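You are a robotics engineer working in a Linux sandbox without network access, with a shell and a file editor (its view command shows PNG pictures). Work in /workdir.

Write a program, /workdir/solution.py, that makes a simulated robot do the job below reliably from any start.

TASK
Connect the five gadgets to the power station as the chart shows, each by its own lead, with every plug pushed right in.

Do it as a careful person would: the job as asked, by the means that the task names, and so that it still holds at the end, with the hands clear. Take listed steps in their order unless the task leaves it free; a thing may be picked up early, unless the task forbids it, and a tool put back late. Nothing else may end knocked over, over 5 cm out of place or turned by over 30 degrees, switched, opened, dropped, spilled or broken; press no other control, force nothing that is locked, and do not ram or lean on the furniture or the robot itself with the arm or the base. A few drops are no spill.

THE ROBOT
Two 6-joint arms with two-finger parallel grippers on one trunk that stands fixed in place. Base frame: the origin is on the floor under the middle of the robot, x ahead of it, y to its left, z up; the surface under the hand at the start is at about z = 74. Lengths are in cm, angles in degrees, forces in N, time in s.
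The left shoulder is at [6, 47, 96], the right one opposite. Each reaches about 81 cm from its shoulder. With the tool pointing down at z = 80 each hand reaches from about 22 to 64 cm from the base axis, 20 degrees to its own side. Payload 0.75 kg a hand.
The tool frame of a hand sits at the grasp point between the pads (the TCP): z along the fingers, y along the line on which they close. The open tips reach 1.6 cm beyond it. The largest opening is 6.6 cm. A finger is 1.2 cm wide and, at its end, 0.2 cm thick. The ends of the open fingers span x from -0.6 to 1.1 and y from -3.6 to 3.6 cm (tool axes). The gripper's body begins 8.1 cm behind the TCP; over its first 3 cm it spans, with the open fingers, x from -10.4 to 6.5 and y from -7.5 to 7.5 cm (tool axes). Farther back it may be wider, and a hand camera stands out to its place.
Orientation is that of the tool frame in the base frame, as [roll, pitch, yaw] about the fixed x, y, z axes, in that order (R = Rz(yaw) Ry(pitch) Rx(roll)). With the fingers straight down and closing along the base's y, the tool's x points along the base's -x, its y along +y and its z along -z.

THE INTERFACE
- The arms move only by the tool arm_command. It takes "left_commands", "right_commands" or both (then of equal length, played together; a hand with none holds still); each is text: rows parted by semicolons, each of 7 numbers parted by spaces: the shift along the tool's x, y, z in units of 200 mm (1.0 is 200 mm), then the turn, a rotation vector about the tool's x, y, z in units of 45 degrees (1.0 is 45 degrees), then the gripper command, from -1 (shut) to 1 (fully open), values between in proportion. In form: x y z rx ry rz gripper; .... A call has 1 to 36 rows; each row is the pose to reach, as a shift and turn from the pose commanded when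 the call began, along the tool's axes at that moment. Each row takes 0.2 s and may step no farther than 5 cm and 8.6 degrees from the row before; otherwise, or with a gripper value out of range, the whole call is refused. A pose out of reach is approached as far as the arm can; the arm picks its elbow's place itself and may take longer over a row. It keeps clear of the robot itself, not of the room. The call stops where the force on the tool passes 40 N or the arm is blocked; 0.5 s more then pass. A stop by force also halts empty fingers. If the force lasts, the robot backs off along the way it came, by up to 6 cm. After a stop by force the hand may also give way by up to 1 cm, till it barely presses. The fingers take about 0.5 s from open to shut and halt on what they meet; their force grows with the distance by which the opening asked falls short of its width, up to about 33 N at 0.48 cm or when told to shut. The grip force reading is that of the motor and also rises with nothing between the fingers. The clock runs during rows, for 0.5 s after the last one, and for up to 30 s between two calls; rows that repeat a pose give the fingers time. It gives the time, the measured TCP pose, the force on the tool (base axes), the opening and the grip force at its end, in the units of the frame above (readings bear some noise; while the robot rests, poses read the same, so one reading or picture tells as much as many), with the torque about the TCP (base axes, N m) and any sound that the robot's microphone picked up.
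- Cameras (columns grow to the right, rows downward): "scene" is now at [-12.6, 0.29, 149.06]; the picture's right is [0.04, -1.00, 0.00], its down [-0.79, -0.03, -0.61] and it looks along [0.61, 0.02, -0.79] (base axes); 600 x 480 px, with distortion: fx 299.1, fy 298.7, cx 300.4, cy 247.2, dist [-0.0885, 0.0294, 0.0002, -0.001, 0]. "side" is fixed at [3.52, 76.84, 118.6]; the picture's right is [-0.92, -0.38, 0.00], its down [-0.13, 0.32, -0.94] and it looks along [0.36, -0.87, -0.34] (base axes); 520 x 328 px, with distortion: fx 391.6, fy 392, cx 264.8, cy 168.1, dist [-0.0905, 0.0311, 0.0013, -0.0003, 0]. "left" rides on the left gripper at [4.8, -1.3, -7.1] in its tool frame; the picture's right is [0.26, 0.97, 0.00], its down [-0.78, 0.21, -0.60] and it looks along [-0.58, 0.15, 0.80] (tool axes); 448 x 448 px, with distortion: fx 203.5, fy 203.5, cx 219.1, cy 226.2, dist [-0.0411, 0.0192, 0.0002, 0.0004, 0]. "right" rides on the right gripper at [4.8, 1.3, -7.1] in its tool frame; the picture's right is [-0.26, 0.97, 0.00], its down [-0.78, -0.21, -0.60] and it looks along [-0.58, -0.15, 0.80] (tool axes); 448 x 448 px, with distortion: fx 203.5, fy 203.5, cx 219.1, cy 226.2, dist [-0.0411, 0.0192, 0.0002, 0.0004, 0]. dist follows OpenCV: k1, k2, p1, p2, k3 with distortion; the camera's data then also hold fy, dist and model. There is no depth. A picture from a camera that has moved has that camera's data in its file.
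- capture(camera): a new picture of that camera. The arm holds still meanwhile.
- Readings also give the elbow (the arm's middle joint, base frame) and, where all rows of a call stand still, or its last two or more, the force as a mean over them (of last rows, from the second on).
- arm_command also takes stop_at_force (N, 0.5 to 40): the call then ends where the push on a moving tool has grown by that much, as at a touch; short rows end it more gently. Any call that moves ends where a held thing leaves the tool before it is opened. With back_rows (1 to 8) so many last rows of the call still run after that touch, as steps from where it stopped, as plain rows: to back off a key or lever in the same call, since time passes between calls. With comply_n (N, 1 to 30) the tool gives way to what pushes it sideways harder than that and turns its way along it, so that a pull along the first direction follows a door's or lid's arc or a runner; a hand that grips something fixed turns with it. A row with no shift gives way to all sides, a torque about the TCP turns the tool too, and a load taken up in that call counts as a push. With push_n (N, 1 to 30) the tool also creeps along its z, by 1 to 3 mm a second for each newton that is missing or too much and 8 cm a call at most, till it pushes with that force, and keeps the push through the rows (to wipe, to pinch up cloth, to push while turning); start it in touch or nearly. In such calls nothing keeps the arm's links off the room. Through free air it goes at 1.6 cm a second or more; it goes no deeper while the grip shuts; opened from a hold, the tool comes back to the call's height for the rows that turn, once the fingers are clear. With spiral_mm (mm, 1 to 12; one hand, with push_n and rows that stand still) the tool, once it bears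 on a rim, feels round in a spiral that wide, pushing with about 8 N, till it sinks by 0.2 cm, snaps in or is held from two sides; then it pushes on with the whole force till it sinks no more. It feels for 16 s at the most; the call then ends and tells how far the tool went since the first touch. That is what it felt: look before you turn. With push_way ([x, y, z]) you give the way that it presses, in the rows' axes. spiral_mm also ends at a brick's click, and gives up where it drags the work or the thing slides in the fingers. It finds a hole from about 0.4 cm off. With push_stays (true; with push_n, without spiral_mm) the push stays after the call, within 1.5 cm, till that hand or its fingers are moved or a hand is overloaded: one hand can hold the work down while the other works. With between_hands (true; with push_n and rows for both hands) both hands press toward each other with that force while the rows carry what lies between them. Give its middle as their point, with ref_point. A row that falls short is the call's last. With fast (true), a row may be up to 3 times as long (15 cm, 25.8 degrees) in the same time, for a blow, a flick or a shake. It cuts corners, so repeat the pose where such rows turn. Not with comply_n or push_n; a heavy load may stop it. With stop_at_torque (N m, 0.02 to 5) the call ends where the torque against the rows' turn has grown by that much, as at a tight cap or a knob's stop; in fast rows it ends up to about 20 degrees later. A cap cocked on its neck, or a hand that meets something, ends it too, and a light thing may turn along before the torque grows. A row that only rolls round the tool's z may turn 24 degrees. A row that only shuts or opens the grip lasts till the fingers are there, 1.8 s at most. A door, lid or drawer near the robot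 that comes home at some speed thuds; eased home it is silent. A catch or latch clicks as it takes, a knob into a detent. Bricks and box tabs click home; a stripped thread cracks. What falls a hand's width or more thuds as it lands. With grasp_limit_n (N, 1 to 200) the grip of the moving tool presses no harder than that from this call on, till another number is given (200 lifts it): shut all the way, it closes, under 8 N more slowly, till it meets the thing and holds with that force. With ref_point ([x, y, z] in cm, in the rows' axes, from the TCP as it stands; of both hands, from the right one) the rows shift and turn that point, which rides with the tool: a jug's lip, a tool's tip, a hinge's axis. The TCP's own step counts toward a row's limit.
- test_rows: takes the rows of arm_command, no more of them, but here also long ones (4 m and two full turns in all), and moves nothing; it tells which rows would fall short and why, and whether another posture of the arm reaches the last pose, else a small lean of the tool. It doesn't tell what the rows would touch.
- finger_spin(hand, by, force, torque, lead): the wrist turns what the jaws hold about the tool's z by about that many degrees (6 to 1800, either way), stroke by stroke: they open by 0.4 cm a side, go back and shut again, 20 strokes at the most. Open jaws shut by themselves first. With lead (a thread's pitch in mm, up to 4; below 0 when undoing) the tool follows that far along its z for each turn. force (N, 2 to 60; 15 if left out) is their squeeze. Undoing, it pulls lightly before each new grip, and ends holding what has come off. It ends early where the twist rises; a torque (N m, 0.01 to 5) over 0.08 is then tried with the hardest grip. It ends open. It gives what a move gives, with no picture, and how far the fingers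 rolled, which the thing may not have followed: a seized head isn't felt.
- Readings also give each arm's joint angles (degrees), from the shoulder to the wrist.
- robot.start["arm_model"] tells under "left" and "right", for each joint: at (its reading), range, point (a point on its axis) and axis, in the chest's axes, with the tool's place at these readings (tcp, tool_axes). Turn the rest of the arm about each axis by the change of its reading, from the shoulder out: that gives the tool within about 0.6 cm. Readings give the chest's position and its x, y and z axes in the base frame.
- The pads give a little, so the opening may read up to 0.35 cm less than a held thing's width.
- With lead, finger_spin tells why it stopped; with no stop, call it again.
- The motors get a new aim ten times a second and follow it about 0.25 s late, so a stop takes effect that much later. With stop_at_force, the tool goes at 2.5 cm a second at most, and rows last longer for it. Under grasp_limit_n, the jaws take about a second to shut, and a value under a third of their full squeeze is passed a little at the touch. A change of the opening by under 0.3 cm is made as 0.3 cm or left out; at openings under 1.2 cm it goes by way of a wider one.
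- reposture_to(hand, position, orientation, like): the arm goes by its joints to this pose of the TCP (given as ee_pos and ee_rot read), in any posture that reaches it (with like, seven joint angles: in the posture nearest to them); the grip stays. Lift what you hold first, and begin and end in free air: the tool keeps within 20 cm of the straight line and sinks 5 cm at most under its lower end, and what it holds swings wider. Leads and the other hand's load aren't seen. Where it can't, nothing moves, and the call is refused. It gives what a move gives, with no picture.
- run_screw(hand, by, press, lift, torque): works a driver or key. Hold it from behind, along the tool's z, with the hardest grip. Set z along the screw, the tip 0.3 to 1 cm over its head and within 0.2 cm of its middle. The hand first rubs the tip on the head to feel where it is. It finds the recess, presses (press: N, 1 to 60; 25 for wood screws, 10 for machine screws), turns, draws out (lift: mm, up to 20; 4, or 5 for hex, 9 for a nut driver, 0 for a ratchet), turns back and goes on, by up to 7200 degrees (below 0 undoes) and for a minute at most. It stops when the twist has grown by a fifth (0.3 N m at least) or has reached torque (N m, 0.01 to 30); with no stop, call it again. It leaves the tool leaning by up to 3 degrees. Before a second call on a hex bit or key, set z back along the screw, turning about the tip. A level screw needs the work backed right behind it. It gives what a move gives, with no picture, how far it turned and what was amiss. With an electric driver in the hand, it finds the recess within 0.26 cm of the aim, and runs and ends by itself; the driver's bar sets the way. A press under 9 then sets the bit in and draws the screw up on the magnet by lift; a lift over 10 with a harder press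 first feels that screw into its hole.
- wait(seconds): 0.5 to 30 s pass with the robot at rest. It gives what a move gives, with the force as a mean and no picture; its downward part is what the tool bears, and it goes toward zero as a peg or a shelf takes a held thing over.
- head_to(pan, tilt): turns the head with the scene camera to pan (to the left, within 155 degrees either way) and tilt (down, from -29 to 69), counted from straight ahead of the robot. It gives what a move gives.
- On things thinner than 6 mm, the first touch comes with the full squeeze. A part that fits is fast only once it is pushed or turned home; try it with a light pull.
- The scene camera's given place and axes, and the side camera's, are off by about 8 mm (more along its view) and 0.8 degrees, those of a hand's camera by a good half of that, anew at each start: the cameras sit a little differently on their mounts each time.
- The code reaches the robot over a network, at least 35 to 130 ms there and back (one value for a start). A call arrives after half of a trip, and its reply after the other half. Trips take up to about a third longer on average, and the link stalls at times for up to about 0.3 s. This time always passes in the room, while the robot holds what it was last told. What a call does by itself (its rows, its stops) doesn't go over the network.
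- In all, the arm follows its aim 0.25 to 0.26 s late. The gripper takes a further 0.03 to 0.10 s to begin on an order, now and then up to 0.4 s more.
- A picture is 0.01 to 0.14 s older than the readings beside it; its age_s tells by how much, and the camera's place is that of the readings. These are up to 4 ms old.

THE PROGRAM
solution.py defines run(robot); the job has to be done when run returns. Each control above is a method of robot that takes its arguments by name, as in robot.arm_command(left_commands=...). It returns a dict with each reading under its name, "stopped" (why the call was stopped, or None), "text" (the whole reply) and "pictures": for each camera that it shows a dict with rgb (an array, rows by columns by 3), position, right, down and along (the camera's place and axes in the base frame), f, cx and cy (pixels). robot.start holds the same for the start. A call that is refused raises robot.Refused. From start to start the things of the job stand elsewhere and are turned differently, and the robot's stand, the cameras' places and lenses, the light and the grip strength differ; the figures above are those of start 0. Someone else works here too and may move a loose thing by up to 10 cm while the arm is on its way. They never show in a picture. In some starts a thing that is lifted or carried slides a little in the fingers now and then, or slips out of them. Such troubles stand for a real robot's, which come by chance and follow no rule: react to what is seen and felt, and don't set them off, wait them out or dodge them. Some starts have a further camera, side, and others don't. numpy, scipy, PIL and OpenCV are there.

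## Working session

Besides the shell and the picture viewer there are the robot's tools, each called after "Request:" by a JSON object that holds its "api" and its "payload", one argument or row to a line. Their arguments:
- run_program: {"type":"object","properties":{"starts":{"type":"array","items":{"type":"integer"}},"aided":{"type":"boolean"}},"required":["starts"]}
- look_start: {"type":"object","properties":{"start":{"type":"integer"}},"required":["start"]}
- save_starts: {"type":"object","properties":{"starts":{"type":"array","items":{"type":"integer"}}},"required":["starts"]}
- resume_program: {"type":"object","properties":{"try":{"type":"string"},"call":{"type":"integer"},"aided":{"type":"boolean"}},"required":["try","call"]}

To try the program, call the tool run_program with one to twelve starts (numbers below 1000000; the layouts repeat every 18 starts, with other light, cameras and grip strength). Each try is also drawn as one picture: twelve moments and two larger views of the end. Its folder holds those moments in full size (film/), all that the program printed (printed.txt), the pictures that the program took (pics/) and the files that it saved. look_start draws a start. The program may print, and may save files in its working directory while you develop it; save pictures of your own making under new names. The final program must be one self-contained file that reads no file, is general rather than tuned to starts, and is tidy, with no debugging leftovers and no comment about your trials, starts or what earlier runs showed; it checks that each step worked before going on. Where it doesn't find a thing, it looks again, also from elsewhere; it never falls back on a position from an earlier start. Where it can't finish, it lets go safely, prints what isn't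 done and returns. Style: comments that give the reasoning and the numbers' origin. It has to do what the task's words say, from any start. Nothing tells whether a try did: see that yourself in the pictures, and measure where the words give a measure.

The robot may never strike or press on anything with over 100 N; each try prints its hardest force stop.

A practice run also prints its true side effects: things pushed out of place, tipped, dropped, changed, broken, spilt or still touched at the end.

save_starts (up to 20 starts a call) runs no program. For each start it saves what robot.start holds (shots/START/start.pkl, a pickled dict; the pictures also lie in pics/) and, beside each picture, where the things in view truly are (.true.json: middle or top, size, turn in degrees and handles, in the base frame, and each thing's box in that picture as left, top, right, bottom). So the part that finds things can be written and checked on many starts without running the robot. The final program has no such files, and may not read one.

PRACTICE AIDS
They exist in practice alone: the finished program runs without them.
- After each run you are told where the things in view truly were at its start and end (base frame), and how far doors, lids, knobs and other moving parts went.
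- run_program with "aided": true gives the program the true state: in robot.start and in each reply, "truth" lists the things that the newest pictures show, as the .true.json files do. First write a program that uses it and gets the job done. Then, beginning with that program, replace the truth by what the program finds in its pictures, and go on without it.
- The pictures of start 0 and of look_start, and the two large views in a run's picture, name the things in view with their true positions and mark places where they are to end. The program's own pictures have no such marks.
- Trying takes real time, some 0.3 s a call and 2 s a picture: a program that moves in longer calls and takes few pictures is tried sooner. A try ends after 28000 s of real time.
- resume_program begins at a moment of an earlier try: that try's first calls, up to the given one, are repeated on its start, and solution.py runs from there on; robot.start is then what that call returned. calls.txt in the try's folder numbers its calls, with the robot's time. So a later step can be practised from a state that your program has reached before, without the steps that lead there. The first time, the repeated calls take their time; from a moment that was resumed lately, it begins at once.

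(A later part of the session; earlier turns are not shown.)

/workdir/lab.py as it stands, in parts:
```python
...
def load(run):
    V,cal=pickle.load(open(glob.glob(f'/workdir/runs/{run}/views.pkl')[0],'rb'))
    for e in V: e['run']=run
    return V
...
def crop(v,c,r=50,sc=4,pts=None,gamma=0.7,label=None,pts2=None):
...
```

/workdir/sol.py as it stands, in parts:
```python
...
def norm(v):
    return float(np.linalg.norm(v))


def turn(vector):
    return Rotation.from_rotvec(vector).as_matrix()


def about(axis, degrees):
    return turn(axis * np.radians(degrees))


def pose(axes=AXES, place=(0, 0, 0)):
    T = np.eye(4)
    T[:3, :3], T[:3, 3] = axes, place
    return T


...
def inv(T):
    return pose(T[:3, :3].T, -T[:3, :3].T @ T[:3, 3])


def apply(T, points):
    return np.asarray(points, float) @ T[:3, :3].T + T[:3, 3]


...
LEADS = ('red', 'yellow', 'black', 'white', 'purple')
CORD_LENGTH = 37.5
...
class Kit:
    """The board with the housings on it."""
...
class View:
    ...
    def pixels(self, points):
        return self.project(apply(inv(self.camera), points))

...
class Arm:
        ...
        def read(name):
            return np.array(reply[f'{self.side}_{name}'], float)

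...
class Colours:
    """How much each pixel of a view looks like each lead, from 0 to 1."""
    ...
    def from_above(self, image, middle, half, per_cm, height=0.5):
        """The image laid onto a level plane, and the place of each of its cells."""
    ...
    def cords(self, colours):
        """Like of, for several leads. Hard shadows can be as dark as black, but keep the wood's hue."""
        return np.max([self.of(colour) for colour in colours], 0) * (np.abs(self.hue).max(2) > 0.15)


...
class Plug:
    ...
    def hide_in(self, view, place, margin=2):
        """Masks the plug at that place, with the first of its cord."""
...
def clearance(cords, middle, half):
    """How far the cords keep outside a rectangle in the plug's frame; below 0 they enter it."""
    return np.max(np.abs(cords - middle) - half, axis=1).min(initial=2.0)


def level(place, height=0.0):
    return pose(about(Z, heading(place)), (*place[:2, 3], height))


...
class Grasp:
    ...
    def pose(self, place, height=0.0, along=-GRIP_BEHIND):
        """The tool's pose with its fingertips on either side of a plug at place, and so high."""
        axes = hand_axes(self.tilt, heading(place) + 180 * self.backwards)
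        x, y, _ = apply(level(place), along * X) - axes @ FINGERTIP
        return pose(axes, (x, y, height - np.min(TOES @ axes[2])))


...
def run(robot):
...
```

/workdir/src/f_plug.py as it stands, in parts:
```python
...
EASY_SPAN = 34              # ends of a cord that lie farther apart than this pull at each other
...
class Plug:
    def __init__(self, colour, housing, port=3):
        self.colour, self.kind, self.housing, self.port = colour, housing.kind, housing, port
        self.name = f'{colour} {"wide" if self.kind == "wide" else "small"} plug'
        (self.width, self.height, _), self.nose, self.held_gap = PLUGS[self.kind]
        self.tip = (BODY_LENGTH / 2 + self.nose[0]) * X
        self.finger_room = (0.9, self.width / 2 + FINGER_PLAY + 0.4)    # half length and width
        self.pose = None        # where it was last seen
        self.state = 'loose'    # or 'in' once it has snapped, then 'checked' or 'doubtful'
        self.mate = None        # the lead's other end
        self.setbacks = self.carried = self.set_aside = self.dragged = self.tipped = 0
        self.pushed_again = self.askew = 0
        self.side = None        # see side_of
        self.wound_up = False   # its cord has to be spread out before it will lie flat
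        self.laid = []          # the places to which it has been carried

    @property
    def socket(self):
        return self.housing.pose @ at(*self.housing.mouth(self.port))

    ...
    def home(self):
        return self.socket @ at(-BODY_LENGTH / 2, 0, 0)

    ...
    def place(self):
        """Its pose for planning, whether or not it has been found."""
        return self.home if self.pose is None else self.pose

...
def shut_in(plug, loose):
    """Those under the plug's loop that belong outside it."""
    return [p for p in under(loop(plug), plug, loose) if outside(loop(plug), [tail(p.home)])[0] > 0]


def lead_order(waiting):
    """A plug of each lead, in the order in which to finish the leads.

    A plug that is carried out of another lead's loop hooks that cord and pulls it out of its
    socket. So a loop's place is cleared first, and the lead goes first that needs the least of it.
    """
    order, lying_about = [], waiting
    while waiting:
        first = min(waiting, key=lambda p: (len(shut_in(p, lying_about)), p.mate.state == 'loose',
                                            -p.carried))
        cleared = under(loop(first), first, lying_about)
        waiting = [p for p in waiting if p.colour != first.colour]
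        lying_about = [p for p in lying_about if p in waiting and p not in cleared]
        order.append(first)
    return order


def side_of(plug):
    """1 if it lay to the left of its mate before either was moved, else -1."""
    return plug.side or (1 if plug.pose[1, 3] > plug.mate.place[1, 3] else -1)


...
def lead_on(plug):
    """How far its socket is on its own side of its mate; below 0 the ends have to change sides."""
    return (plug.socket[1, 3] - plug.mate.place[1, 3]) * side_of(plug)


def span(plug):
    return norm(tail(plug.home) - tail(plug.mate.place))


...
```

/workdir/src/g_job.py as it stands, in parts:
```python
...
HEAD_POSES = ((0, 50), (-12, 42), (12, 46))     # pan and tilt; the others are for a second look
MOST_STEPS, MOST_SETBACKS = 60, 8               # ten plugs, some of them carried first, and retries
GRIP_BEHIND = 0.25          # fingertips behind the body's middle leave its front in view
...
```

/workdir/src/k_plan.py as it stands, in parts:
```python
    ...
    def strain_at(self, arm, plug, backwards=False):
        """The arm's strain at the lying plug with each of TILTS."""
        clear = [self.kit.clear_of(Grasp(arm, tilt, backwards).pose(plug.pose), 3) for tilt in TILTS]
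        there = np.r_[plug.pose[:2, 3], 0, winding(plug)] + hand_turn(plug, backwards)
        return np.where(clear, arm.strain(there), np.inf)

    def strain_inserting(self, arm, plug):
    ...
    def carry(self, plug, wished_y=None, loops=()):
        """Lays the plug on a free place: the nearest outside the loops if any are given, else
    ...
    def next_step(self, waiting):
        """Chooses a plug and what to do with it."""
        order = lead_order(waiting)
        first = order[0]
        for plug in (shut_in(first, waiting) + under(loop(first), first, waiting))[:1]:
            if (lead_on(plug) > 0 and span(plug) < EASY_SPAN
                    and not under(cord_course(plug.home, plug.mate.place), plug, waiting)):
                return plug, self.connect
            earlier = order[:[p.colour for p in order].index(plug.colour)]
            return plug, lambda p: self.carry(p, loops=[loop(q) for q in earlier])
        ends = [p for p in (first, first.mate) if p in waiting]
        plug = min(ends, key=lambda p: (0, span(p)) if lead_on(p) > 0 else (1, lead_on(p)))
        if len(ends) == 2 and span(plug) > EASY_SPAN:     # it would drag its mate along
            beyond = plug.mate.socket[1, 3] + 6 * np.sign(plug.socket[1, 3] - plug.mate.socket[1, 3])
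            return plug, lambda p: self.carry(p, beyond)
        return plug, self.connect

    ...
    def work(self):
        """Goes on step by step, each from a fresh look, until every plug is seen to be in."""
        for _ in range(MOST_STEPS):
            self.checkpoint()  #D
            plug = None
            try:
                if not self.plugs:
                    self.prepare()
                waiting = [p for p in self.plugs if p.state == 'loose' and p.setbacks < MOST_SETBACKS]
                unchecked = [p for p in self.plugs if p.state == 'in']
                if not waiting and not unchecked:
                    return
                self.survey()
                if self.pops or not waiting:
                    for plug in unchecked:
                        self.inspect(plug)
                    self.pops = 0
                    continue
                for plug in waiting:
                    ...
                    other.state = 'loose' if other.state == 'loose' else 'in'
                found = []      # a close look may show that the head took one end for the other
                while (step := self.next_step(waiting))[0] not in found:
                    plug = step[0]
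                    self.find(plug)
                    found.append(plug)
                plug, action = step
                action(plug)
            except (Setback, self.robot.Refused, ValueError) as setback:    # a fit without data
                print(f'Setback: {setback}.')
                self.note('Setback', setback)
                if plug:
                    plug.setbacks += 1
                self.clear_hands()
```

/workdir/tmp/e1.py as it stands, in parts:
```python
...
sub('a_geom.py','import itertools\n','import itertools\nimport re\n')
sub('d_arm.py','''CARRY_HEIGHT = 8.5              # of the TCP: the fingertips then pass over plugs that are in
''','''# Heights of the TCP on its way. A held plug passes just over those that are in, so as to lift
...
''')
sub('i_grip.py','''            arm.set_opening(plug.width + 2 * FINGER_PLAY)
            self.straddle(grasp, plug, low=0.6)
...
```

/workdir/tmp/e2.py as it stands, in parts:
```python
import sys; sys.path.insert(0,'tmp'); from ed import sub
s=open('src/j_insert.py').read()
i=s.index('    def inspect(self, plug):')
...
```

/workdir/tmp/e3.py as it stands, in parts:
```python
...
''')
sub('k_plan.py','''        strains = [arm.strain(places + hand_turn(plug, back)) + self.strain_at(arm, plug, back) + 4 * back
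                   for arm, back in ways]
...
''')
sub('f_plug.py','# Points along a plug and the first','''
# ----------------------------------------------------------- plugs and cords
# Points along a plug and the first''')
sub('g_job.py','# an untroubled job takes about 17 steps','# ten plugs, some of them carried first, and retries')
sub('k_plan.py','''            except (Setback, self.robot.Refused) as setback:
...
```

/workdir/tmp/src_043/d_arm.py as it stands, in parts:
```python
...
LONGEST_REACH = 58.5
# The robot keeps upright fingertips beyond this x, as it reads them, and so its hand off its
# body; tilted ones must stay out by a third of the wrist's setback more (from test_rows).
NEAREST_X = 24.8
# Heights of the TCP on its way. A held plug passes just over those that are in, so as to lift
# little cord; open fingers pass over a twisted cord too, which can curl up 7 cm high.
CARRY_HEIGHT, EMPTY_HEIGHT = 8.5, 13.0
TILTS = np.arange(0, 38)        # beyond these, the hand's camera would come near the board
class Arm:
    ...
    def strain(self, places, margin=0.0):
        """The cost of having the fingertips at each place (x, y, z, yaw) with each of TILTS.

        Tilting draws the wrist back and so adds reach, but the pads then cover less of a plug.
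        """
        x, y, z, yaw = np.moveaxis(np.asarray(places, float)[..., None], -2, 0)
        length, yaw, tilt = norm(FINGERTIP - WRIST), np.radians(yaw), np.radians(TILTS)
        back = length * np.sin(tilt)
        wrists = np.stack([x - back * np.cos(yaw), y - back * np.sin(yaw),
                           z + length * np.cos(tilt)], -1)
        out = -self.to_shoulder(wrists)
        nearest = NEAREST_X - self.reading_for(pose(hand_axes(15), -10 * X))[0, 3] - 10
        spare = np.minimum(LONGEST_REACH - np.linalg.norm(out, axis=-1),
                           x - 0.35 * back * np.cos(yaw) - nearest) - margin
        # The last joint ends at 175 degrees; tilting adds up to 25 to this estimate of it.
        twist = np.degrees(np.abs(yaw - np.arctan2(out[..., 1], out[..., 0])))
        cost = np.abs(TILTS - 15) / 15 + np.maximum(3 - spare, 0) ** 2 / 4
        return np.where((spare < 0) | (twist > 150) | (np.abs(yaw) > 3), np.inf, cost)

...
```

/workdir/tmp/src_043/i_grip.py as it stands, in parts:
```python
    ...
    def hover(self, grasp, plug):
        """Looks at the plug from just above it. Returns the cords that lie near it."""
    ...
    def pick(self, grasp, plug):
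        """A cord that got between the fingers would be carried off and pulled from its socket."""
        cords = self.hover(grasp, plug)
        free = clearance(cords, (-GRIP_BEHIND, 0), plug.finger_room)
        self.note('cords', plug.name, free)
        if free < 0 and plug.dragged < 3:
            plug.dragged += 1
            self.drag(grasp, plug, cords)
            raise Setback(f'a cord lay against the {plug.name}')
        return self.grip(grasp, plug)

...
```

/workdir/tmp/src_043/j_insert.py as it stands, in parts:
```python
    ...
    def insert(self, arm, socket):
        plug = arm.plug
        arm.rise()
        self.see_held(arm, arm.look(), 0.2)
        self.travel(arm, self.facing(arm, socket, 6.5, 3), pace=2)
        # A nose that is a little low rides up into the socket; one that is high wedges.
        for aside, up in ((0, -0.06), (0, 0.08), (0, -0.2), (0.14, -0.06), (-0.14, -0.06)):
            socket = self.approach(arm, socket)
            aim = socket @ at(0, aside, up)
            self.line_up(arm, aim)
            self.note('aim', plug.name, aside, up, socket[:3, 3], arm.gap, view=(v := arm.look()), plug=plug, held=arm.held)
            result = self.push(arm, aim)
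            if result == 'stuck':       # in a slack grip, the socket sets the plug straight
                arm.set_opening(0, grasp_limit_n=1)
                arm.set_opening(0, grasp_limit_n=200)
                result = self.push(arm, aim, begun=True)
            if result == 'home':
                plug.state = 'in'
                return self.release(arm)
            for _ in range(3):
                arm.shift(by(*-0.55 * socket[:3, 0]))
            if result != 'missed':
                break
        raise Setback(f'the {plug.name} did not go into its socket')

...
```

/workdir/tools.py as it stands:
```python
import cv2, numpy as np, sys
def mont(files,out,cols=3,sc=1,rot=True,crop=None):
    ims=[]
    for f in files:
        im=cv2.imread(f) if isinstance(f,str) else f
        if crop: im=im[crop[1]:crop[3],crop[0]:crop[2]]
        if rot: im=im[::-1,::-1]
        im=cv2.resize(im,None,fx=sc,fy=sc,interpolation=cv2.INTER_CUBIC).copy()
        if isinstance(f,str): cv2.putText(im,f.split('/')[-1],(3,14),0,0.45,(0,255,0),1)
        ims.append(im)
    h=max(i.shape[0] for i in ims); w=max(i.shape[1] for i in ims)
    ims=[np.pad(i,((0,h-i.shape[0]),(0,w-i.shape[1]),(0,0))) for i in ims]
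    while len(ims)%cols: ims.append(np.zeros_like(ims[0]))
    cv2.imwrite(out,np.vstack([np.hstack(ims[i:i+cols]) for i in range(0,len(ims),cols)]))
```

View /workdir/tmp/b.png

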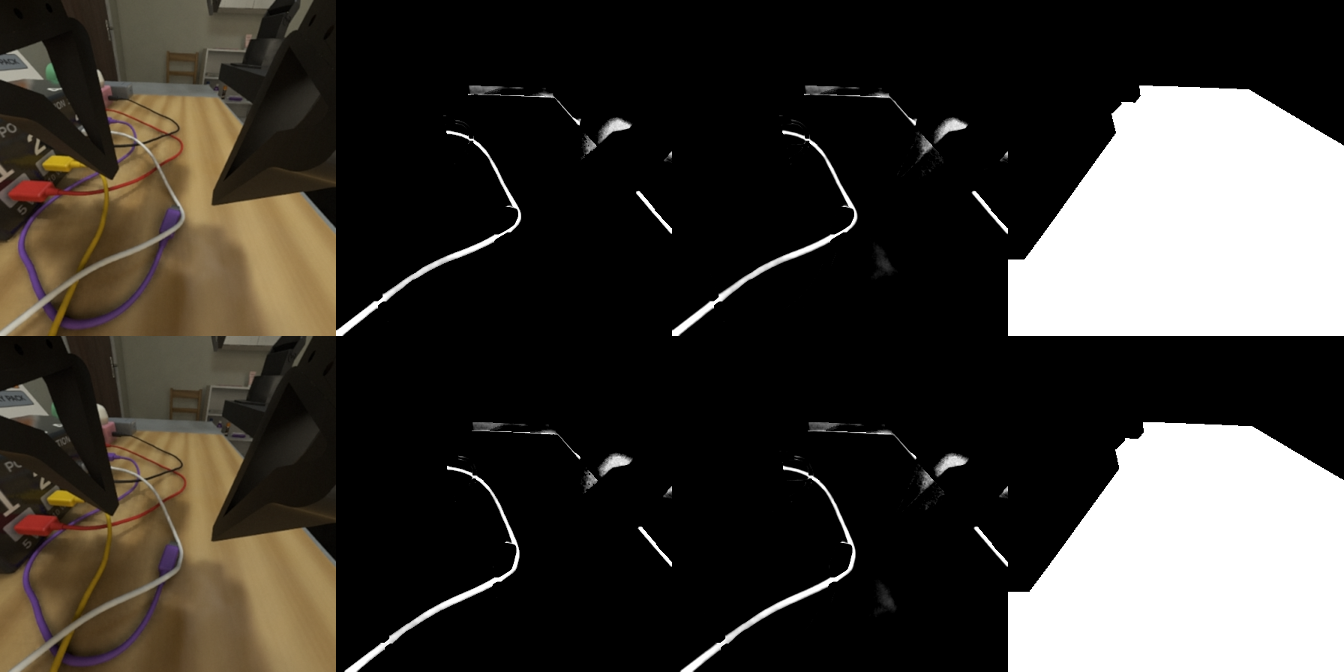

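```bash
cd /workdir && cat > tmp/dbg2.py <<'E'
from lab import *
from multiprocessing import Pool
import re,os
def near(colours, plug, m):
    view, per_cm = colours.view, 5
    hidden = view.hidden.copy()
    plug.hide_in(view, plug.pose, m)
    others, cells = colours.from_above(colours.cords(set(LEADS) - {plug.colour}), plug.pose[:2, 3], 6, per_cm)
    plug.hide_in(view, plug.pose, 4)
    own, _ = colours.from_above(colours.cords([plug.colour]), plug.pose[:2, 3], 6, per_cm)
    view.hidden = hidden
    local = apply(inv(level(plug.pose)), cells)[..., :2]
    own *= np.abs(local[..., 1]) > -0.6 - 0.6 * local[..., 0]
    marks = np.maximum(others, own) > 0.5
    _, labels, boxes, _ = cv2.connectedComponentsWithStats(cv2.dilate(np.uint8(marks), None))
    return local[marks & (np.hypot(boxes[:, 2] - 2, boxes[:, 3] - 2) > 2 * per_cm)[labels]]
def one(run):
    hov={int(m) for m in re.findall(r'\[(\d+)\] cords',open(f'runs/{run}/log.txt').read())}; kit=Kit(); out=[]
    for e in load(run):
        if e['tag']=='spot' and e['n'] in hov:
            v=view(e); h=[h for h in kit.housings if h.kind==e['kind']][0]; p=Plug(e['plug'].split()[0],h); p.pose=e['ppose']; c=Colours(v,kit)
            r=[clearance(near(c,p,m),(-0.25,0),p.finger_room) for m in (4,2,1,0)]
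            out.append((run,e['n'],e['plug'],r,crop(v,v.pixels(p.pose[:3,3]),55,2,label=f"{run[-4:]} {e['n']} "+' '.join(f'{x:.1f}' for x in r))))
    return out
runs=[os.path.basename(r) for r in glob.glob('runs/03[134]*')]
with Pool(8) as P: R=sum(P.map(one,runs),[])
A=np.array([r[3] for r in R]); print(len(R),(A<0).sum(0))
mont([r[4] for r in R if r[3][0]>=0 and min(r[3])<0][:30],'tmp/b.png',6,1,rot=False)
E
./py tmp/dbg2.py
```

```text
547 [5 5 5 7]
```

View /workdir/tmp/b.png

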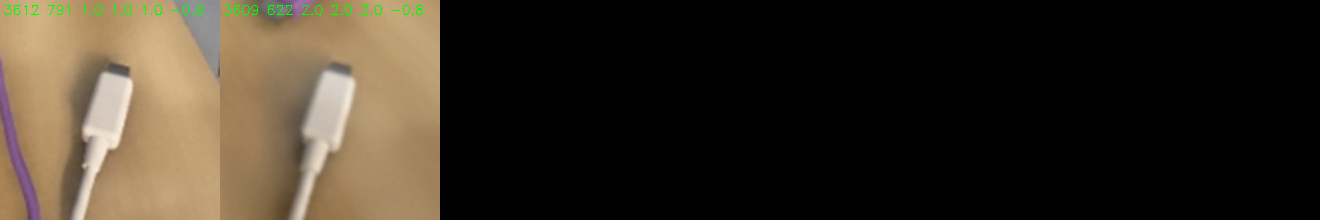

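```bash
cd /workdir && cat > tmp/e4.py <<'E'
import sys; sys.path.insert(0,'tmp'); from ed import sub
sub('f_plug.py','''    plug.hide_in(view, plug.pose, 4)
    (others, cells), (own, _) = (colours.from_above(colours.cords(leads), plug.pose[:2, 3], 6, per_cm)
                                 for leads in (set(LEADS) - {plug.colour}, [plug.colour]))
    view.hidden = hidden
''','''    maps = []       # a tight mask shows other cords even where they touch the plug
    for leads, margin in ((set(LEADS) - {plug.colour}, 1), ([plug.colour], 4)):
        plug.hide_in(view, plug.pose, margin)
        maps.append(colours.from_above(colours.cords(leads), plug.pose[:2, 3], 6, per_cm))
    (others, cells), (own, _) = maps
    view.hidden = hidden
''')
sub('d_arm.py','''# The robot keeps upright fingertips beyond this x, as it reads them, and so its hand off its
# body; tilted ones must stay out by a third of the wrist's setback more (from test_rows).
NEAREST_X = 24.8
''','''# The robot keeps upright fingertips beyond this x, as it reads them, and so its hand off its
# body. Tilted ones must stay out by 0.3 of the wrist's setback more, and as the hand is wide,
# turning it helps only from 50 degrees on (all mapped with test_rows).
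NEAREST_X = 25.1
''')
sub('d_arm.py','''                           x - 0.35 * back * np.cos(yaw) - nearest) - margin''','''                           x - 0.3 * back * np.clip(1.6 * np.cos(yaw), -1, 1) - nearest) - margin''')
sub('f_plug.py','''def lead_order(waiting):
    """A plug of each lead, in the order in which to finish the leads.

    A plug that is carried out of another lead's loop hooks that cord and pulls it out of its
    socket. So a loop's place is cleared first, and the lead goes first that needs the least of it.
    """
''','''def long_way(plug):
    """How far an end of its lead has yet to go, if that is more than the cord's length, else 0."""
    way = max(abs(p.place[1, 3] - p.home[1, 3]) for p in (plug, plug.mate))
    return way * (way > CORD_LENGTH)


def lead_order(waiting):
    """A plug of each lead, in the order in which to finish the leads.

    A plug that is carried out of another lead's loop hooks that cord and pulls it out of its
    socket. So a loop's place is cleared first, and the lead goes first that needs the least of it.
    A lead with a long way to go comes last: its cord would sweep up any plug that lies about.
    """
''')
sub('f_plug.py','''        first = min(waiting, key=lambda p: (len(shut_in(p, lying_about)), p.mate.state == 'loose',
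                                            -p.carried))
''','''        first = min(waiting, key=lambda p: (long_way(p), len(shut_in(p, lying_about)),
                                            p.mate.state == 'loose', -p.carried))
''')
sub('f_plug.py','''        self.laid = []          # the places to which it has been carried
''','''        self.laid = []          # the places to which it has been carried
        self.tried = []         # the arm and the place of each time that it was to be taken
''')
sub('i_grip.py','''        cords = self.hover(grasp, plug)
''','''        plug.tried.append((grasp.arm.side, plug.pose[:2, 3]))
        cords = self.hover(grasp, plug)
''')
sub('k_plan.py','''        """The arm's strain at the lying plug with each of TILTS."""
''','''        """The arm's strain at the lying plug with each of TILTS. Each time that it has tried
        there in vain counts too, so that another arm or another place gets its turn."""
''')
sub('k_plan.py','''        return np.where(clear, arm.strain(there), np.inf)
''','''        in_vain = sum(side == arm.side and norm(place - there[:2]) < 3 for side, place in plug.tried)
        return np.where(clear, arm.strain(there) + 2 * in_vain, np.inf)
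''')
sub('k_plan.py','''            if (lead_on(plug) > 0 and span(plug) < EASY_SPAN
''','''            if (lead_on(plug) > 0 and span(plug) < EASY_SPAN and not long_way(plug)
''')
sub('k_plan.py','''        if len(ends) == 2 and span(plug) > EASY_SPAN:     # it would drag its mate along
            beyond = plug.mate.socket[1, 3] + 6 * np.sign(plug.socket[1, 3] - plug.mate.socket[1, 3])
            return plug, lambda p: self.carry(p, beyond)
''','''        own, mates = plug.socket[1, 3], plug.mate.socket[1, 3]
        if len(ends) == 2 and span(plug) > EASY_SPAN and (own - mates) * side_of(plug) > 0:
            # It would drag its mate along. Laid just past the mate's socket, it lets that go first.
            return plug, lambda p: self.carry(p, mates + 6 * side_of(p))
''')
sub('k_plan.py','''                waiting = [p for p in self.plugs if p.state == 'loose' and p.setbacks < MOST_SETBACKS]
                unchecked = [p for p in self.plugs if p.state == 'in']
''','''                waiting, unchecked = ([p for p in self.plugs if p.state == state
                                       and p.setbacks < MOST_SETBACKS] for state in ('loose', 'in'))
''')
sub('k_plan.py','''            except (Setback, self.robot.Refused, ValueError) as setback:    # a fit without data
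''','''            # A ValueError comes from a fit that a useless picture has left without data.
            except (Setback, self.robot.Refused, ValueError) as setback:
''')
sub('j_insert.py','''                plug.state = 'in'
                return''','''                plug.state, plug.setbacks = 'in', 0
                return''')
sub('g_job.py','MOST_STEPS, MOST_SETBACKS = 60, 8               #','MOST_STEPS, MOST_SETBACKS = 80, 12              #')
E
python3 tmp/e4.py; python3 build.py; ls shots; ./py tmp/simplan.py 0 1 2 3 4 5 6 7 8 9 10 11 12 13 14 15 16 17
```

```text
0
1
10
11
12
13
14
15
16
17
2
3
4
5
6
7
8
9
0 [38. -2.] bsL15>-2,14,0 psR15>-8,-20,0 pwL15>-10,8,0 rsR15 rwR15>-2,4,0 rwL15 bsL15>1,-0,0 bwL15 bsR15 ywL15 ysL15 wwR9>-11,-10,0 wsR15>-6,-32,-15 pwR15 psR15 wwR12 wsR15>-11,-5,-75 wsL15
1 [44.  4.] bsL15>-11,8,0 psL15>-14,-6,0 pwL37 rsR23 rwR15>-9,1,15 rwL15 bsL15>-15,-2,0 bwL15 bsR15 ywL15 ysL15 wwR15>-15,-20,0 wsR15>-7,-32,0 psR15 wwR15>-14,-4,0 wwL24 wsR15>-14,-5,-45 wsL15
2 [38. -7.] bsL15>-2,14,0 psR15>-8,-20,0 pwR15>-10,8,0 rsR15 rwR15>-2,8,0 rwL15 bsL26>3,-0,-30 bwL15>-2,12,30 bwR15 bsR15 ywL18 ysL15 wwR9>-11,-10,0 wsR15>-6,-32,-15 pwR15 psR15 wwR12 wsR15>-11,-5,-75 wsL17
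3 [43.  3.] bsL15>-11,8,0 psL15>-13,-6,0 pwL15>-1,-4,-15 pwR25 rsR15 rwR15>-6,2,15 rwL15 bsL15>-13,-0,0 bwL15 bsR15 ywL15 ysL15 wwR15>-14,-22,0 wsR15>-7,-32,0 psR15 wwR15>-12,-4,0 wwL23 wsR15>-13,-4,-60 wsL15
4 [43. -2.] bsL15>-11,8,0 psR15>-13,-6,0 pwR19 rsR15 rwR15>-4,4,0 rwL15 bsL15>-12,-0,0 bwL27 bsR15 ywL15 ysL15 wwR15>-14,-22,0 wsR15>-7,-32,0 psR15 wwR19 wsR15>-13,-3,-60 wsL15
5 [44. -6.] bsL15>-11,8,0 psR15>-14,-6,0 pwR15 rsR15 rwR15>-13,4,0 rwL18 bsL15>-14,1,0 bwL15>-11,8,0 bwR26 bsR15 ywL30 ysL15 wwR15>-15,-20,0 wsR15>-7,-32,0 psR15 wwR15 wsR15>-14,-3,-60 wsL15
6 [43.  3.] bsL15>-11,8,0 psL15>-14,-6,0 pwL37 rsR16 rwR15>-7,1,15 rwL15 bsL15>-13,-2,0 bwL15 bsR15 ywL15 ysL15 wwR15>-14,-22,0 wsR15>-7,-32,0 psR15 wwR15>-12,-4,0 wwL23 wsR15>-13,-4,-60 wsL15
7 [38.  4.] bsL15>-2,14,0 psR15>-9,-20,0 pwL15>-10,8,0 rsR15 rwR15>-3,0,15 rwL15 bsL15>-8,-9,0 bwL15 bsR15 ywL15 ysL15 wwR15>-11,-10,0 wsR15>-6,-32,-15 pwR20 psR15 wwR10>-10,-4,0 wwL15 wsR15>-11,-5,-75 wsL15
8 [39. -1.] bsL15>-10,8,0 psR15>-9,-20,0 pwL10>-12,4,0 rsR15 rwR15>0,4,0 rwL15 bsL15>0,-2,0 bwL15 bsR15 ywL15 ysL15 wwR15>-11,-10,0 wsR15>-6,-32,-15 pwR12 psR15 wwR15 wsR15>-11,-5,-75 wsL15
9 [39. -6.] bsL15>-10,8,0 psR15>-9,-20,0 pwR15>-12,4,0 rsR15 rwR15>0,8,0 rwL15 bsR15>3,-0,0 bwL15>-7,10,0 bwR15 bsR15 ywL18 ysL15 wwR15>-12,-10,0 wsR15>-6,-32,-15 pwR15 psR15 wwR15 wsR15>-11,-5,-75 wsL16
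10 [39. -0.] bsL15>-10,8,0 psR15>-9,-20,0 pwL10>-12,4,0 rsR15 rwR15>-1,3,0 rwL15 bsL15>0,-2,0 bwL15 bsR15 ywL15 ysL15 wwR15>-11,-10,0 wsR15>-6,-32,-15 pwR12 psR15 wwR15 wsR15>-11,-5,-75 wsL15
11 [38. -7.] bsL15>-2,14,0 psR15>-8,-20,0 pwR15>-10,8,0 rsR15 rwR15>-2,8,0 rwL15 bsL26>3,-0,-30 bwL15>-2,12,30 bwR15 bsR15 ywL18 ysL15 wwR9>-11,-10,0 wsR15>-6,-32,-15 pwR15 psR15 wwR12 wsR15>-11,-5,-75 wsL17
12 [44. -7.] bsL15>-11,8,0 psR15>-14,-6,0 pwR15 rsR15 rwR15>-6,11,0 rwL23 bsR15>-14,1,0 bwL15>-11,8,0 bwR20 bsR15 ywL37 ysL15 wwR15>-15,-20,0 wsR15>-7,-32,0 psR15 wwR15 wsR15>-14,-1,-60 wsL16
13 [43.  3.] bsL15>-11,8,0 psL15>-13,-6,0 pwL15>-1,-4,-15 pwR25 rsR15 rwR15>-6,2,15 rwL15 bsL15>-13,-0,0 bwL15 bsR15 ywL15 ysL15 wwR15>-14,-22,0 wsR15>-7,-32,0 psR15 wwR15>-12,-4,0 wwL23 wsR15>-13,-4,-60 wsL15
14 [39. -2.] bsL15>-10,8,0 psR15>-9,-20,0 pwL13>-12,4,0 rsR15 rwR15>0,4,0 rwL15 bsL15>0,-0,0 bwL18 bsR15 ywL15 ysL15 wwR15>-11,-10,0 wsR15>-6,-32,-15 pwR13 psR15 wwR15 wsR15>-11,-5,-75 wsL15
15 [43. -7.] bsL15>-11,8,0 psR15>-13,-6,0 pwR15 rsR15 rwR15>-4,10,0 rwL19 bsR15>2,0,0 bwL15>-8,10,0 bwR18 bsR15 ywL32 ysL15 wwR15>-14,-22,0 wsR15>-7,-32,0 psR15 wwR15 wsR15>-13,-2,-60 wsL15
16 [43. -0.] bsL15>-11,8,0 psR15>-14,-6,0 pwR26 rsR15 rwR15>-13,1,15 rwL15 bsL15>-13,0,0 bwL24 bsR15 ywL15 ysL15 wwR15>-14,-22,0 wsR15>-7,-32,0 psR15 wwR25 wsR15>-13,-3,-60 wsL15
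17 [43. -2.] bsL15>-11,8,0 psR15>-13,-6,0 pwR19 rsR15 rwR15>-4,4,0 rwL15 bsL15>-12,-0,0 bwL27 bsR15 ywL15 ysL15 wwR15>-14,-22,0 wsR15>-7,-32,0 psR15 wwR19 wsR15>-13,-3,-60 wsL15
```

```bash
cd /workdir; ls; ls src; wc -l src/*; ls runs | tail -20
```

```text
__pycache__
ba.py
build.py
chart.py
dev.py
dev2.py
dyn.py
final.py
fing.py
fing2.py
fing3.py
gt.py
hooks
kin.py
kin2.py
lab.py
pics
py
rect.py
runs
scn.py
shots
sol.py
solution.py
src
start0
tmp
tools.py
vis.py
a_geom.py
b_things.py
c_view.py
d_arm.py
e_plugs.py
f2_chart.py
f_plug.py
g_job.py
h_find.py
i_grip.py
j_insert.py
k_plan.py
l_run.py
  100 src/a_geom.py
  217 src/b_things.py
  140 src/c_view.py
  287 src/d_arm.py
  193 src/e_plugs.py
   54 src/f2_chart.py
  177 src/f_plug.py
  173 src/g_job.py
   72 src/h_find.py
  173 src/i_grip.py
  196 src/j_insert.py
  173 src/k_plan.py
   14 src/l_run.py
 1969 total
041_start3614
042_start3602
043_start7202
043_start7203
043_start7204
043_start7205
043_start7207
043_start7208
043_start7210
043_start7212
043_start7213
043_start7215
043_start7216
043_start7217
044_start7208
045_start7208
o00
o02
o03
o13
```

```bash
cd /workdir; cat src/g_job.py src/k_plan.py src/l_run.py
```

```text
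# ------------------------------------------------------------------- the job

HEAD_POSES = ((0, 50), (-12, 42), (12, 46))     # pan and tilt; the others are for a second look
MOST_STEPS, MOST_SETBACKS = 80, 12              # ten plugs, some of them carried first, and retries
GRIP_BEHIND = 0.25          # fingertips behind the body's middle leave its front in view


class Grasp:
    """A way to take a plug: the arm, its tilt, and whether it comes from the nose's end."""

    def __init__(self, arm, tilt, backwards=False):
        self.arm, self.tilt, self.backwards = arm, tilt, backwards

    def pose(self, place, height=0.0, along=-GRIP_BEHIND):
        """The tool's pose with its fingertips on either side of a plug at place, and so high."""
        axes = hand_axes(self.tilt, heading(place) + 180 * self.backwards)
        x, y, _ = apply(level(place), along * X) - axes @ FINGERTIP
        return pose(axes, (x, y, height - np.min(TOES @ axes[2])))


def footing(place, height=0.0):
    """The fingertips' x, y, z and yaw at a plug that lies at place."""
    return np.array([*place[:2, 3], height, heading(place)])


def hand_turn(plug, backwards):
    """What a grasp adds to the plug's footings. It is the same at both ends of a carry, or the
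    hand would turn the plug the long way round and curl its cord."""
    return np.array([0, 0, 0, -180 * backwards * np.sign(winding(plug))])


class Job:
    def __init__(self, robot):
        self.robot, self.kit = robot, Kit()
        self.board = None       # the board's pose in the base frame
        self.drift = spread(0, 0)       # how far it may have slid since it was last seen
        self.head_error = None
        self.arms = [Arm(self, 'left'), Arm(self, 'right')]
        self.plugs = []
        self.room = None        # see room_map
        self.snaps = self.pops = 0      # a plug snaps as it goes home, and pops as it leaves

    def other(self, arm):
        return self.arms[arm is self.arms[0]]

    def call(self, control, **arguments):
        reply = getattr(self.robot, control)(**arguments)
        heard = ' '.join(row for row in reply['text'].splitlines() if row.startswith('heard'))
        self.snaps += heard.count('snap')
        self.pops += heard.count('pop')
        return reply

    def picture(self, camera):
        return View(self.call('capture', camera=camera)['pictures'][camera])

    def note(self, *a, **k): pass  #D

    # -- finding the board and calibrating the arms on it

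    def overview(self, head_poses=HEAD_POSES):
        """A picture from the head, with its camera placed by the board's edges."""
        for arm in self.arms:
            arm.park()
        height = TABLE_Z + BOARD_THICKNESS
        for pan, tilt in head_poses:
            self.call('head_to', pan=pan, tilt=tilt)
            view = self.picture('scene')
            found = None
            if self.board is not None:
                found = view.search(self.kit.edges, self.head_error @ self.board,
                                    spread(0.5, 0.4), 500, 1, (4, 3, 2))
            if found is None or found.share < 0.5:
                # The board may lie anywhere between the hands' reaches of 22 and 64 cm.
                found = view.search(self.kit.edges, at(41, 0, height),
                                    spread((7, 8, 0.6), (0.7, 0.7, 6)), 40000, 6)
            self.note('overview', found.agreeing, found.visible)
            if found.share > 0.4:
                break
        else:
            raise Setback('the board with the station is not to be seen')
        view.camera = inv(found.pose) @ view.given
        seen = level(found.pose if self.board is None else inv(self.head_error) @ found.pose, height)
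        if self.board is None:
            self.board, self.head_error = seen, found.pose @ inv(seen)
        elif norm(step_to(self.board, seen) * (1, 1, 0, 0, 0, 30)) > 0.7:
            self.note('board moved', step_to(self.board, seen))
            self.board, self.drift = seen, spread((0.3, 0.3, 0), (0, 0, 0.5))
        for housing in self.kit.housings:
            self.follow(view, housing)
        return view

    def follow(self, view, housing):
        """Finds a housing anew if it has left its place, as it does when its lead is pulled."""
        there = view.fit(housing.edges, housing.pose, spread((0.15, 0.15, 0.05), 0.3))
        self.note('housing', housing.name, there.agreeing, there.visible)
        if there.share < 0.75:
            found = view.search(housing.edges, housing.pose, spread((3, 1.5, 0.05), (0.3, 0.3, 8)))
            # From here a pixel is 0.3 cm; shifts under 1 cm are left to the hands' cameras.
            far = norm(step_to(housing.pose, found.pose) * (1, 1, 0, 0, 0, 8)) > 1
            if far and found.share > max(there.share + 0.2, 0.6):
                housing.pose = level(found.pose)
                self.note('housing moved', housing.name, housing.pose[:2, 3], heading(housing.pose))

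    def measure_camera(self, view, shift, degrees, far_off=True):
        """Finds a hand camera's pose from the board; the errors turn about the wrist."""
        cov = spread(shift, degrees, lever=-apply(view.tool, WRIST))
        found = (view.search if far_off else view.fit)(self.kit.edges, np.eye(4), cov)
        view.measured = inv(found.pose) @ view.camera
        return found

    def calibrate(self, arm):
        """The readings are 2 to 6 degrees off, and a socket allows 0.1 cm; the camera, which
        sees both the fingers and the housings, closes that gap."""
        self.other(arm).park()
        for x, y in ((-9, 22), (-4, 16), (-12, 28)):
            arm.move(pose(hand_axes(0), (x, y * arm.sign, 11)), opening=FULL_OPENING, pace=4)
            pair = [arm.look()]
            arm.set_opening(4.3)
            if arm.fit_mount(pair + [arm.look()]):
                break
        else:
            raise Setback(f'the {arm.side} camera does not show its fingers clearly')
        views, good = [], []
        # x, y, z, tilt and yaw: high up at first, then spread over where the hand will work.
        for x, y, z, tilt, yaw in ((-5, 22, 14, 12, 0), (-4, 10, 11, 22, -8), (-2, 3, 7, 30, 0),
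                                   (-8, 14, 7, 25, 25), (2, 19, 5.5, 15, 0), (1, 29, 6, 20, -12),
                                   (-6, 26, 9, 28, -30), (-1, 9, 6, 16, 0), (-4, -6, 6, 15, 0),
                                   (-2, -15, 7, 25, 0)):
            target = pose(hand_axes(tilt, yaw * arm.sign), (x, y * arm.sign, z))
            arm.move(arm.within_reach(target), opening=FULL_OPENING)
            view = arm.look()
            views.append(view)
            found = self.measure_camera(view, *((0.4, 1.2) if len(good) > 1 else (0.8, 3.0)))
            if found.share > 0.4 and found.agreeing > 50:
                good.append(view)
                arm.fit_errors(good)
        good = []
        for view in views:      # once more, now that the guesses are close
            arm.place_view(view)
            if self.measure_camera(view, 0.2, 0.6, far_off=False).share > 0.4:
                good.append(view)
        if len(good) < 4 or np.sum(arm.fit_errors(good) < 5) < 4:
            raise Setback(f'the {arm.side} arm could not be calibrated')
        for view in good:
            arm.place_view(view)
            view.camera = view.measured
        return good

    def look(self, arm):
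        """A hand picture, used first to follow the board, which creeps under hard pushes."""
        view = arm.look()
        self.hide_plugged(view)
        self.drift = self.drift + spread((0.02, 0.02, 0), (0, 0, 0.02))
        cov = self.drift + spread(0.06, 0.25, lever=-view.camera[:3, 3])
        if self.drift[0, 0] > 0.15 ** 2:
            found = view.search(self.kit.edges, np.eye(4), cov, 1000, 2, (5, 3, 2))
        else:
            found = view.fit(self.kit.edges, np.eye(4), cov)
        self.note('board', found.agreeing, found.visible, step_to(np.eye(4), found.pose) * (1, 1, 1, 57, 57, 57))
        if found.agreeing > 40 and found.share > 0.35:
            gain = self.drift @ np.linalg.inv(cov)
            step = gain @ step_to(np.eye(4), found.pose)
            self.board = self.board @ moved(np.eye(4), step * (1, 1, 0, 0, 0, 1))
            self.drift = self.drift - gain @ (cov - found.cov) @ gain.T
        arm.place_view(view)
        return view

    def hide_plugged(self, view):
        for plug in self.plugs:
            if plug.state != 'loose':
                plug.hide_in(view, plug.home, 3)

    # -- choosing arms, places and the order

    def strain_at(self, arm, plug, backwards=False):
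        """The arm's strain at the lying plug with each of TILTS. Each time that it has tried
        there in vain counts too, so that another arm or another place gets its turn."""
        clear = [self.kit.clear_of(Grasp(arm, tilt, backwards).pose(plug.pose), 3) for tilt in TILTS]
        there = np.r_[plug.pose[:2, 3], 0, winding(plug)] + hand_turn(plug, backwards)
        in_vain = sum(side == arm.side and norm(place - there[:2]) < 3 for side, place in plug.tried)
        return np.where(clear, arm.strain(there) + 2 * in_vain, np.inf)

    def strain_inserting(self, arm, plug):
        """The same at its socket. Under 12 degrees, the hand's body would near the housings."""
        height = plug.home[2, 3] - plug.height / 2
        return np.where(TILTS < 12, np.inf, arm.strain(footing(plug.home, height)))

    def easiest(self, strains):
        side, tilt = np.unravel_index(np.argmin(strains), np.shape(strains))
        return Grasp(self.arms[side], TILTS[tilt])

    def carry(self, plug, wished_y=None, loops=()):
        """Lays the plug on a free place: the nearest outside the loops if any are given, else
        one near wished_y from which an arm can take it to its socket."""
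        places = np.array(list(itertools.product(np.arange(-15, 3.1), np.arange(-32, 32.1, 0.5),
                                                 [0], range(-75, 76, 15))), float)
        ahead = np.c_[np.cos(np.radians(places[:, 3])), np.sin(np.radians(places[:, 3]))]
        spines = places[:, None, :2] + SPINE[:, None] * ahead[:, None]
        room = self.room(spines).min(1)
        for course in loops:
            noses, index = np.unique(np.round(2 * spines[:, -1]) / 2, axis=0, return_inverse=True)
            room = np.minimum(room, outside(course, noses)[index.ravel()] - LOOP_MARGIN)
        way = np.linalg.norm(places[:, :2] - plug.pose[:2, 3], axis=1)
        apart = np.linalg.norm(spines[:, 0] - tail(plug.mate.place), axis=1)
        cost = np.maximum(3 - room, 0) ** 2 + np.maximum(6 - room, 0) / 3       # crowding
        cost += np.abs(places[:, 3]) / 40 + way / (5 if loops else 40)
        cost += np.maximum(apart - EASY_SPAN + 4, 0)
        # A cord in a narrow or crossed loop rolls and swings a plug that is let go, most of all
        # if its other end cannot give way. The square barrel plugs mind this less.
        if plug.mate.state == 'loose':
            cost += 3 * ramp(loop_width(plug, places), 4, 0)
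        else:
            wide = 9 if plug.kind == 'barrel' else WIDE_LOOP
            cost += 11 * ramp(loop_width(plug, places), wide + 1, wide - 4)
        for earlier in plug.laid:       # where it has been laid before, that did not serve
            cost += 3 * ramp(np.linalg.norm(places[:, :2] - earlier, axis=1), 5, 2)
        if wished_y is not None:
            cost += np.abs(places[:, 1] - wished_y) / 5
        if not loops:
            # Even without a curl, a plug swings up to some 40 degrees away from its mate.
            swung = places * (1, 1, 1, 0.75) + (0, 0, 0, 40 * side_of(plug))
            taking = [(np.maximum(arm.strain(places, 1.0), arm.strain(swung))
                       + self.strain_inserting(arm, plug)).min(1) for arm in self.arms]
            cost += np.minimum(np.min(taking, 0), 30)
        ways = list(itertools.product(self.arms, (False, True)))
        strains = [arm.strain(places + hand_turn(plug, back)) + self.strain_at(arm, plug, back)
                   + 4 * back for arm, back in ways]
        total = cost[:, None] + np.array(strains) / 2
        way, k, tilt = np.unravel_index(np.argmin(total), total.shape)
        if not np.isfinite(total[way, k, tilt]):
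            raise Setback(f'the {plug.name} is out of reach')
        (arm, backwards), (x, y, _, yaw) = ways[way], places[k]
        self.note('carry', plug.name, arm.side, TILTS[tilt], places[k], 'room', room[k], 'cost', total[way, k, tilt], 'back' * backwards)
        self.pick(Grasp(arm, TILTS[tilt], backwards), plug)
        self.put_down(arm, pose(about(Z, yaw), (x, y, 0)))
        plug.laid.append((x, y))
        plug.set_aside += bool(loops)
        plug.wound_up = False

    def connect(self, plug):
        """Plugs it in, or lays it where the arm that reaches its socket better can take it."""
        inserting = np.array([self.strain_inserting(arm, plug) for arm in self.arms])
        total = inserting + [self.strain_at(arm, plug) for arm in self.arms]
        if plug.wound_up or total.min() > inserting.min() + 2.5 + 3 * plug.carried:
            plug.carried += 1
            return self.carry(plug)
        grasp = self.easiest(total)
        self.note('direct', plug.name, grasp.arm.side, grasp.tilt, total.min())
        socket = self.feel_socket(grasp, plug)
        sits = self.pick(grasp, plug)
        if sits == 'flat':
            return self.insert(grasp.arm, socket)
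        # Spreading the cord and tipping the plug take turns, in case one of them does not help.
        plug.askew += 1
        plug.wound_up = plug.askew % 2 and loop_width(plug, footing(plug.pose)) < WIDE_LOOP
        if sits == 'on edge' and not plug.wound_up:
            self.tip_over(grasp, plug)
        else:
            self.release(grasp.arm)
        raise Setback(f'the {plug.name} lay {sits}')

    def next_step(self, waiting):
        """Chooses a plug and what to do with it."""
        order = lead_order(waiting)
        first = order[0]
        for plug in (shut_in(first, waiting) + under(loop(first), first, waiting))[:1]:
            if (lead_on(plug) > 0 and span(plug) < EASY_SPAN and not long_way(plug)
                    and not under(cord_course(plug.home, plug.mate.place), plug, waiting)):
                return plug, self.connect
            earlier = order[:[p.colour for p in order].index(plug.colour)]
            return plug, lambda p: self.carry(p, loops=[loop(q) for q in earlier])
        ends = [p for p in (first, first.mate) if p in waiting]
        plug = min(ends, key=lambda p: (0, span(p)) if lead_on(p) > 0 else (1, lead_on(p)))
        own, mates = plug.socket[1, 3], plug.mate.socket[1, 3]
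        if len(ends) == 2 and span(plug) > EASY_SPAN and (own - mates) * side_of(plug) > 0:
            # It would drag its mate along. Laid just past the mate's socket, it lets that go first.
            return plug, lambda p: self.carry(p, mates + 6 * side_of(p))
        return plug, self.connect

    def clear_hands(self):
        """Lays back what a hand still holds, and takes both hands away."""
        for arm in self.arms:
            if arm.plug and arm.plug.state == 'loose' and arm.gap > arm.plug.height - 0.2:
                with contextlib.suppress(Setback, self.robot.Refused):
                    self.put_down(arm, arm.plug.pose)
            arm.plug = arm.held = None
            with contextlib.suppress(self.robot.Refused):
                if arm.opening == 0:
                    arm.set_opening(3, grasp_limit_n=200)
                arm.park()

    def prepare(self):
        for pan, tilt in HEAD_POSES:
            view = self.overview([(pan, tilt), *HEAD_POSES])
            chart = read_chart(view)
            self.note('chart', chart and ' '.join(a[0] + b[0] for a, b in chart), view=view)
            if chart:
                break
        else:
            raise Setback('the chart could not be read')
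        for arm in self.arms:
            self.calibrate(arm)
        for port, (colour, name) in enumerate(chart, 1):
            gadget = next(g for g in self.kit.gadgets if g.name == name)
            ends = Plug(colour, self.kit.station, port), Plug(colour, gadget)
            ends[0].mate, ends[1].mate = ends[::-1]
            self.plugs += ends

    def work(self):
        """Goes on step by step, each from a fresh look, until every plug is seen to be in."""
        for _ in range(MOST_STEPS):
            self.checkpoint()  #D
            plug = None
            try:
                if not self.plugs:
                    self.prepare()
                waiting, unchecked = ([p for p in self.plugs if p.state == state
                                       and p.setbacks < MOST_SETBACKS] for state in ('loose', 'in'))
                if not waiting and not unchecked:
                    return
                self.survey()
                if self.pops or not waiting:
                    for plug in unchecked:
                        self.inspect(plug)
                    self.pops = 0
                    continue
                for plug in waiting:
                    if plug.pose is None:
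                        self.find(plug)
                for other in self.plugs:        # any cord that is moved may pull at them
                    other.state = 'loose' if other.state == 'loose' else 'in'
                found = []      # a close look may show that the head took one end for the other
                while (step := self.next_step(waiting))[0] not in found:
                    plug = step[0]
                    self.find(plug)
                    found.append(plug)
                plug, action = step
                action(plug)
            # A ValueError comes from a fit that a useless picture has left without data.
            except (Setback, self.robot.Refused, ValueError) as setback:
                print(f'Setback: {setback}.')
                self.note('Setback', setback)
                if plug:
                    plug.setbacks += 1
                self.clear_hands()


def run(robot):
    job = Job(robot)
    job.work()
    job.clear_hands()
    if not job.plugs:
        print('Not done: no lead is plugged in.')
    remarks = {'loose': 'is not in', 'in': 'could not be checked in', 'doubtful': 'may not be right in'}
    for plug in job.plugs:
        if plug.state in remarks:
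            print(f'Not done: the {plug.name} {remarks[plug.state]} the {plug.housing.name}.')
    if job.plugs and all(plug.state == 'checked' for plug in job.plugs):
        print('All five gadgets are connected.')
```

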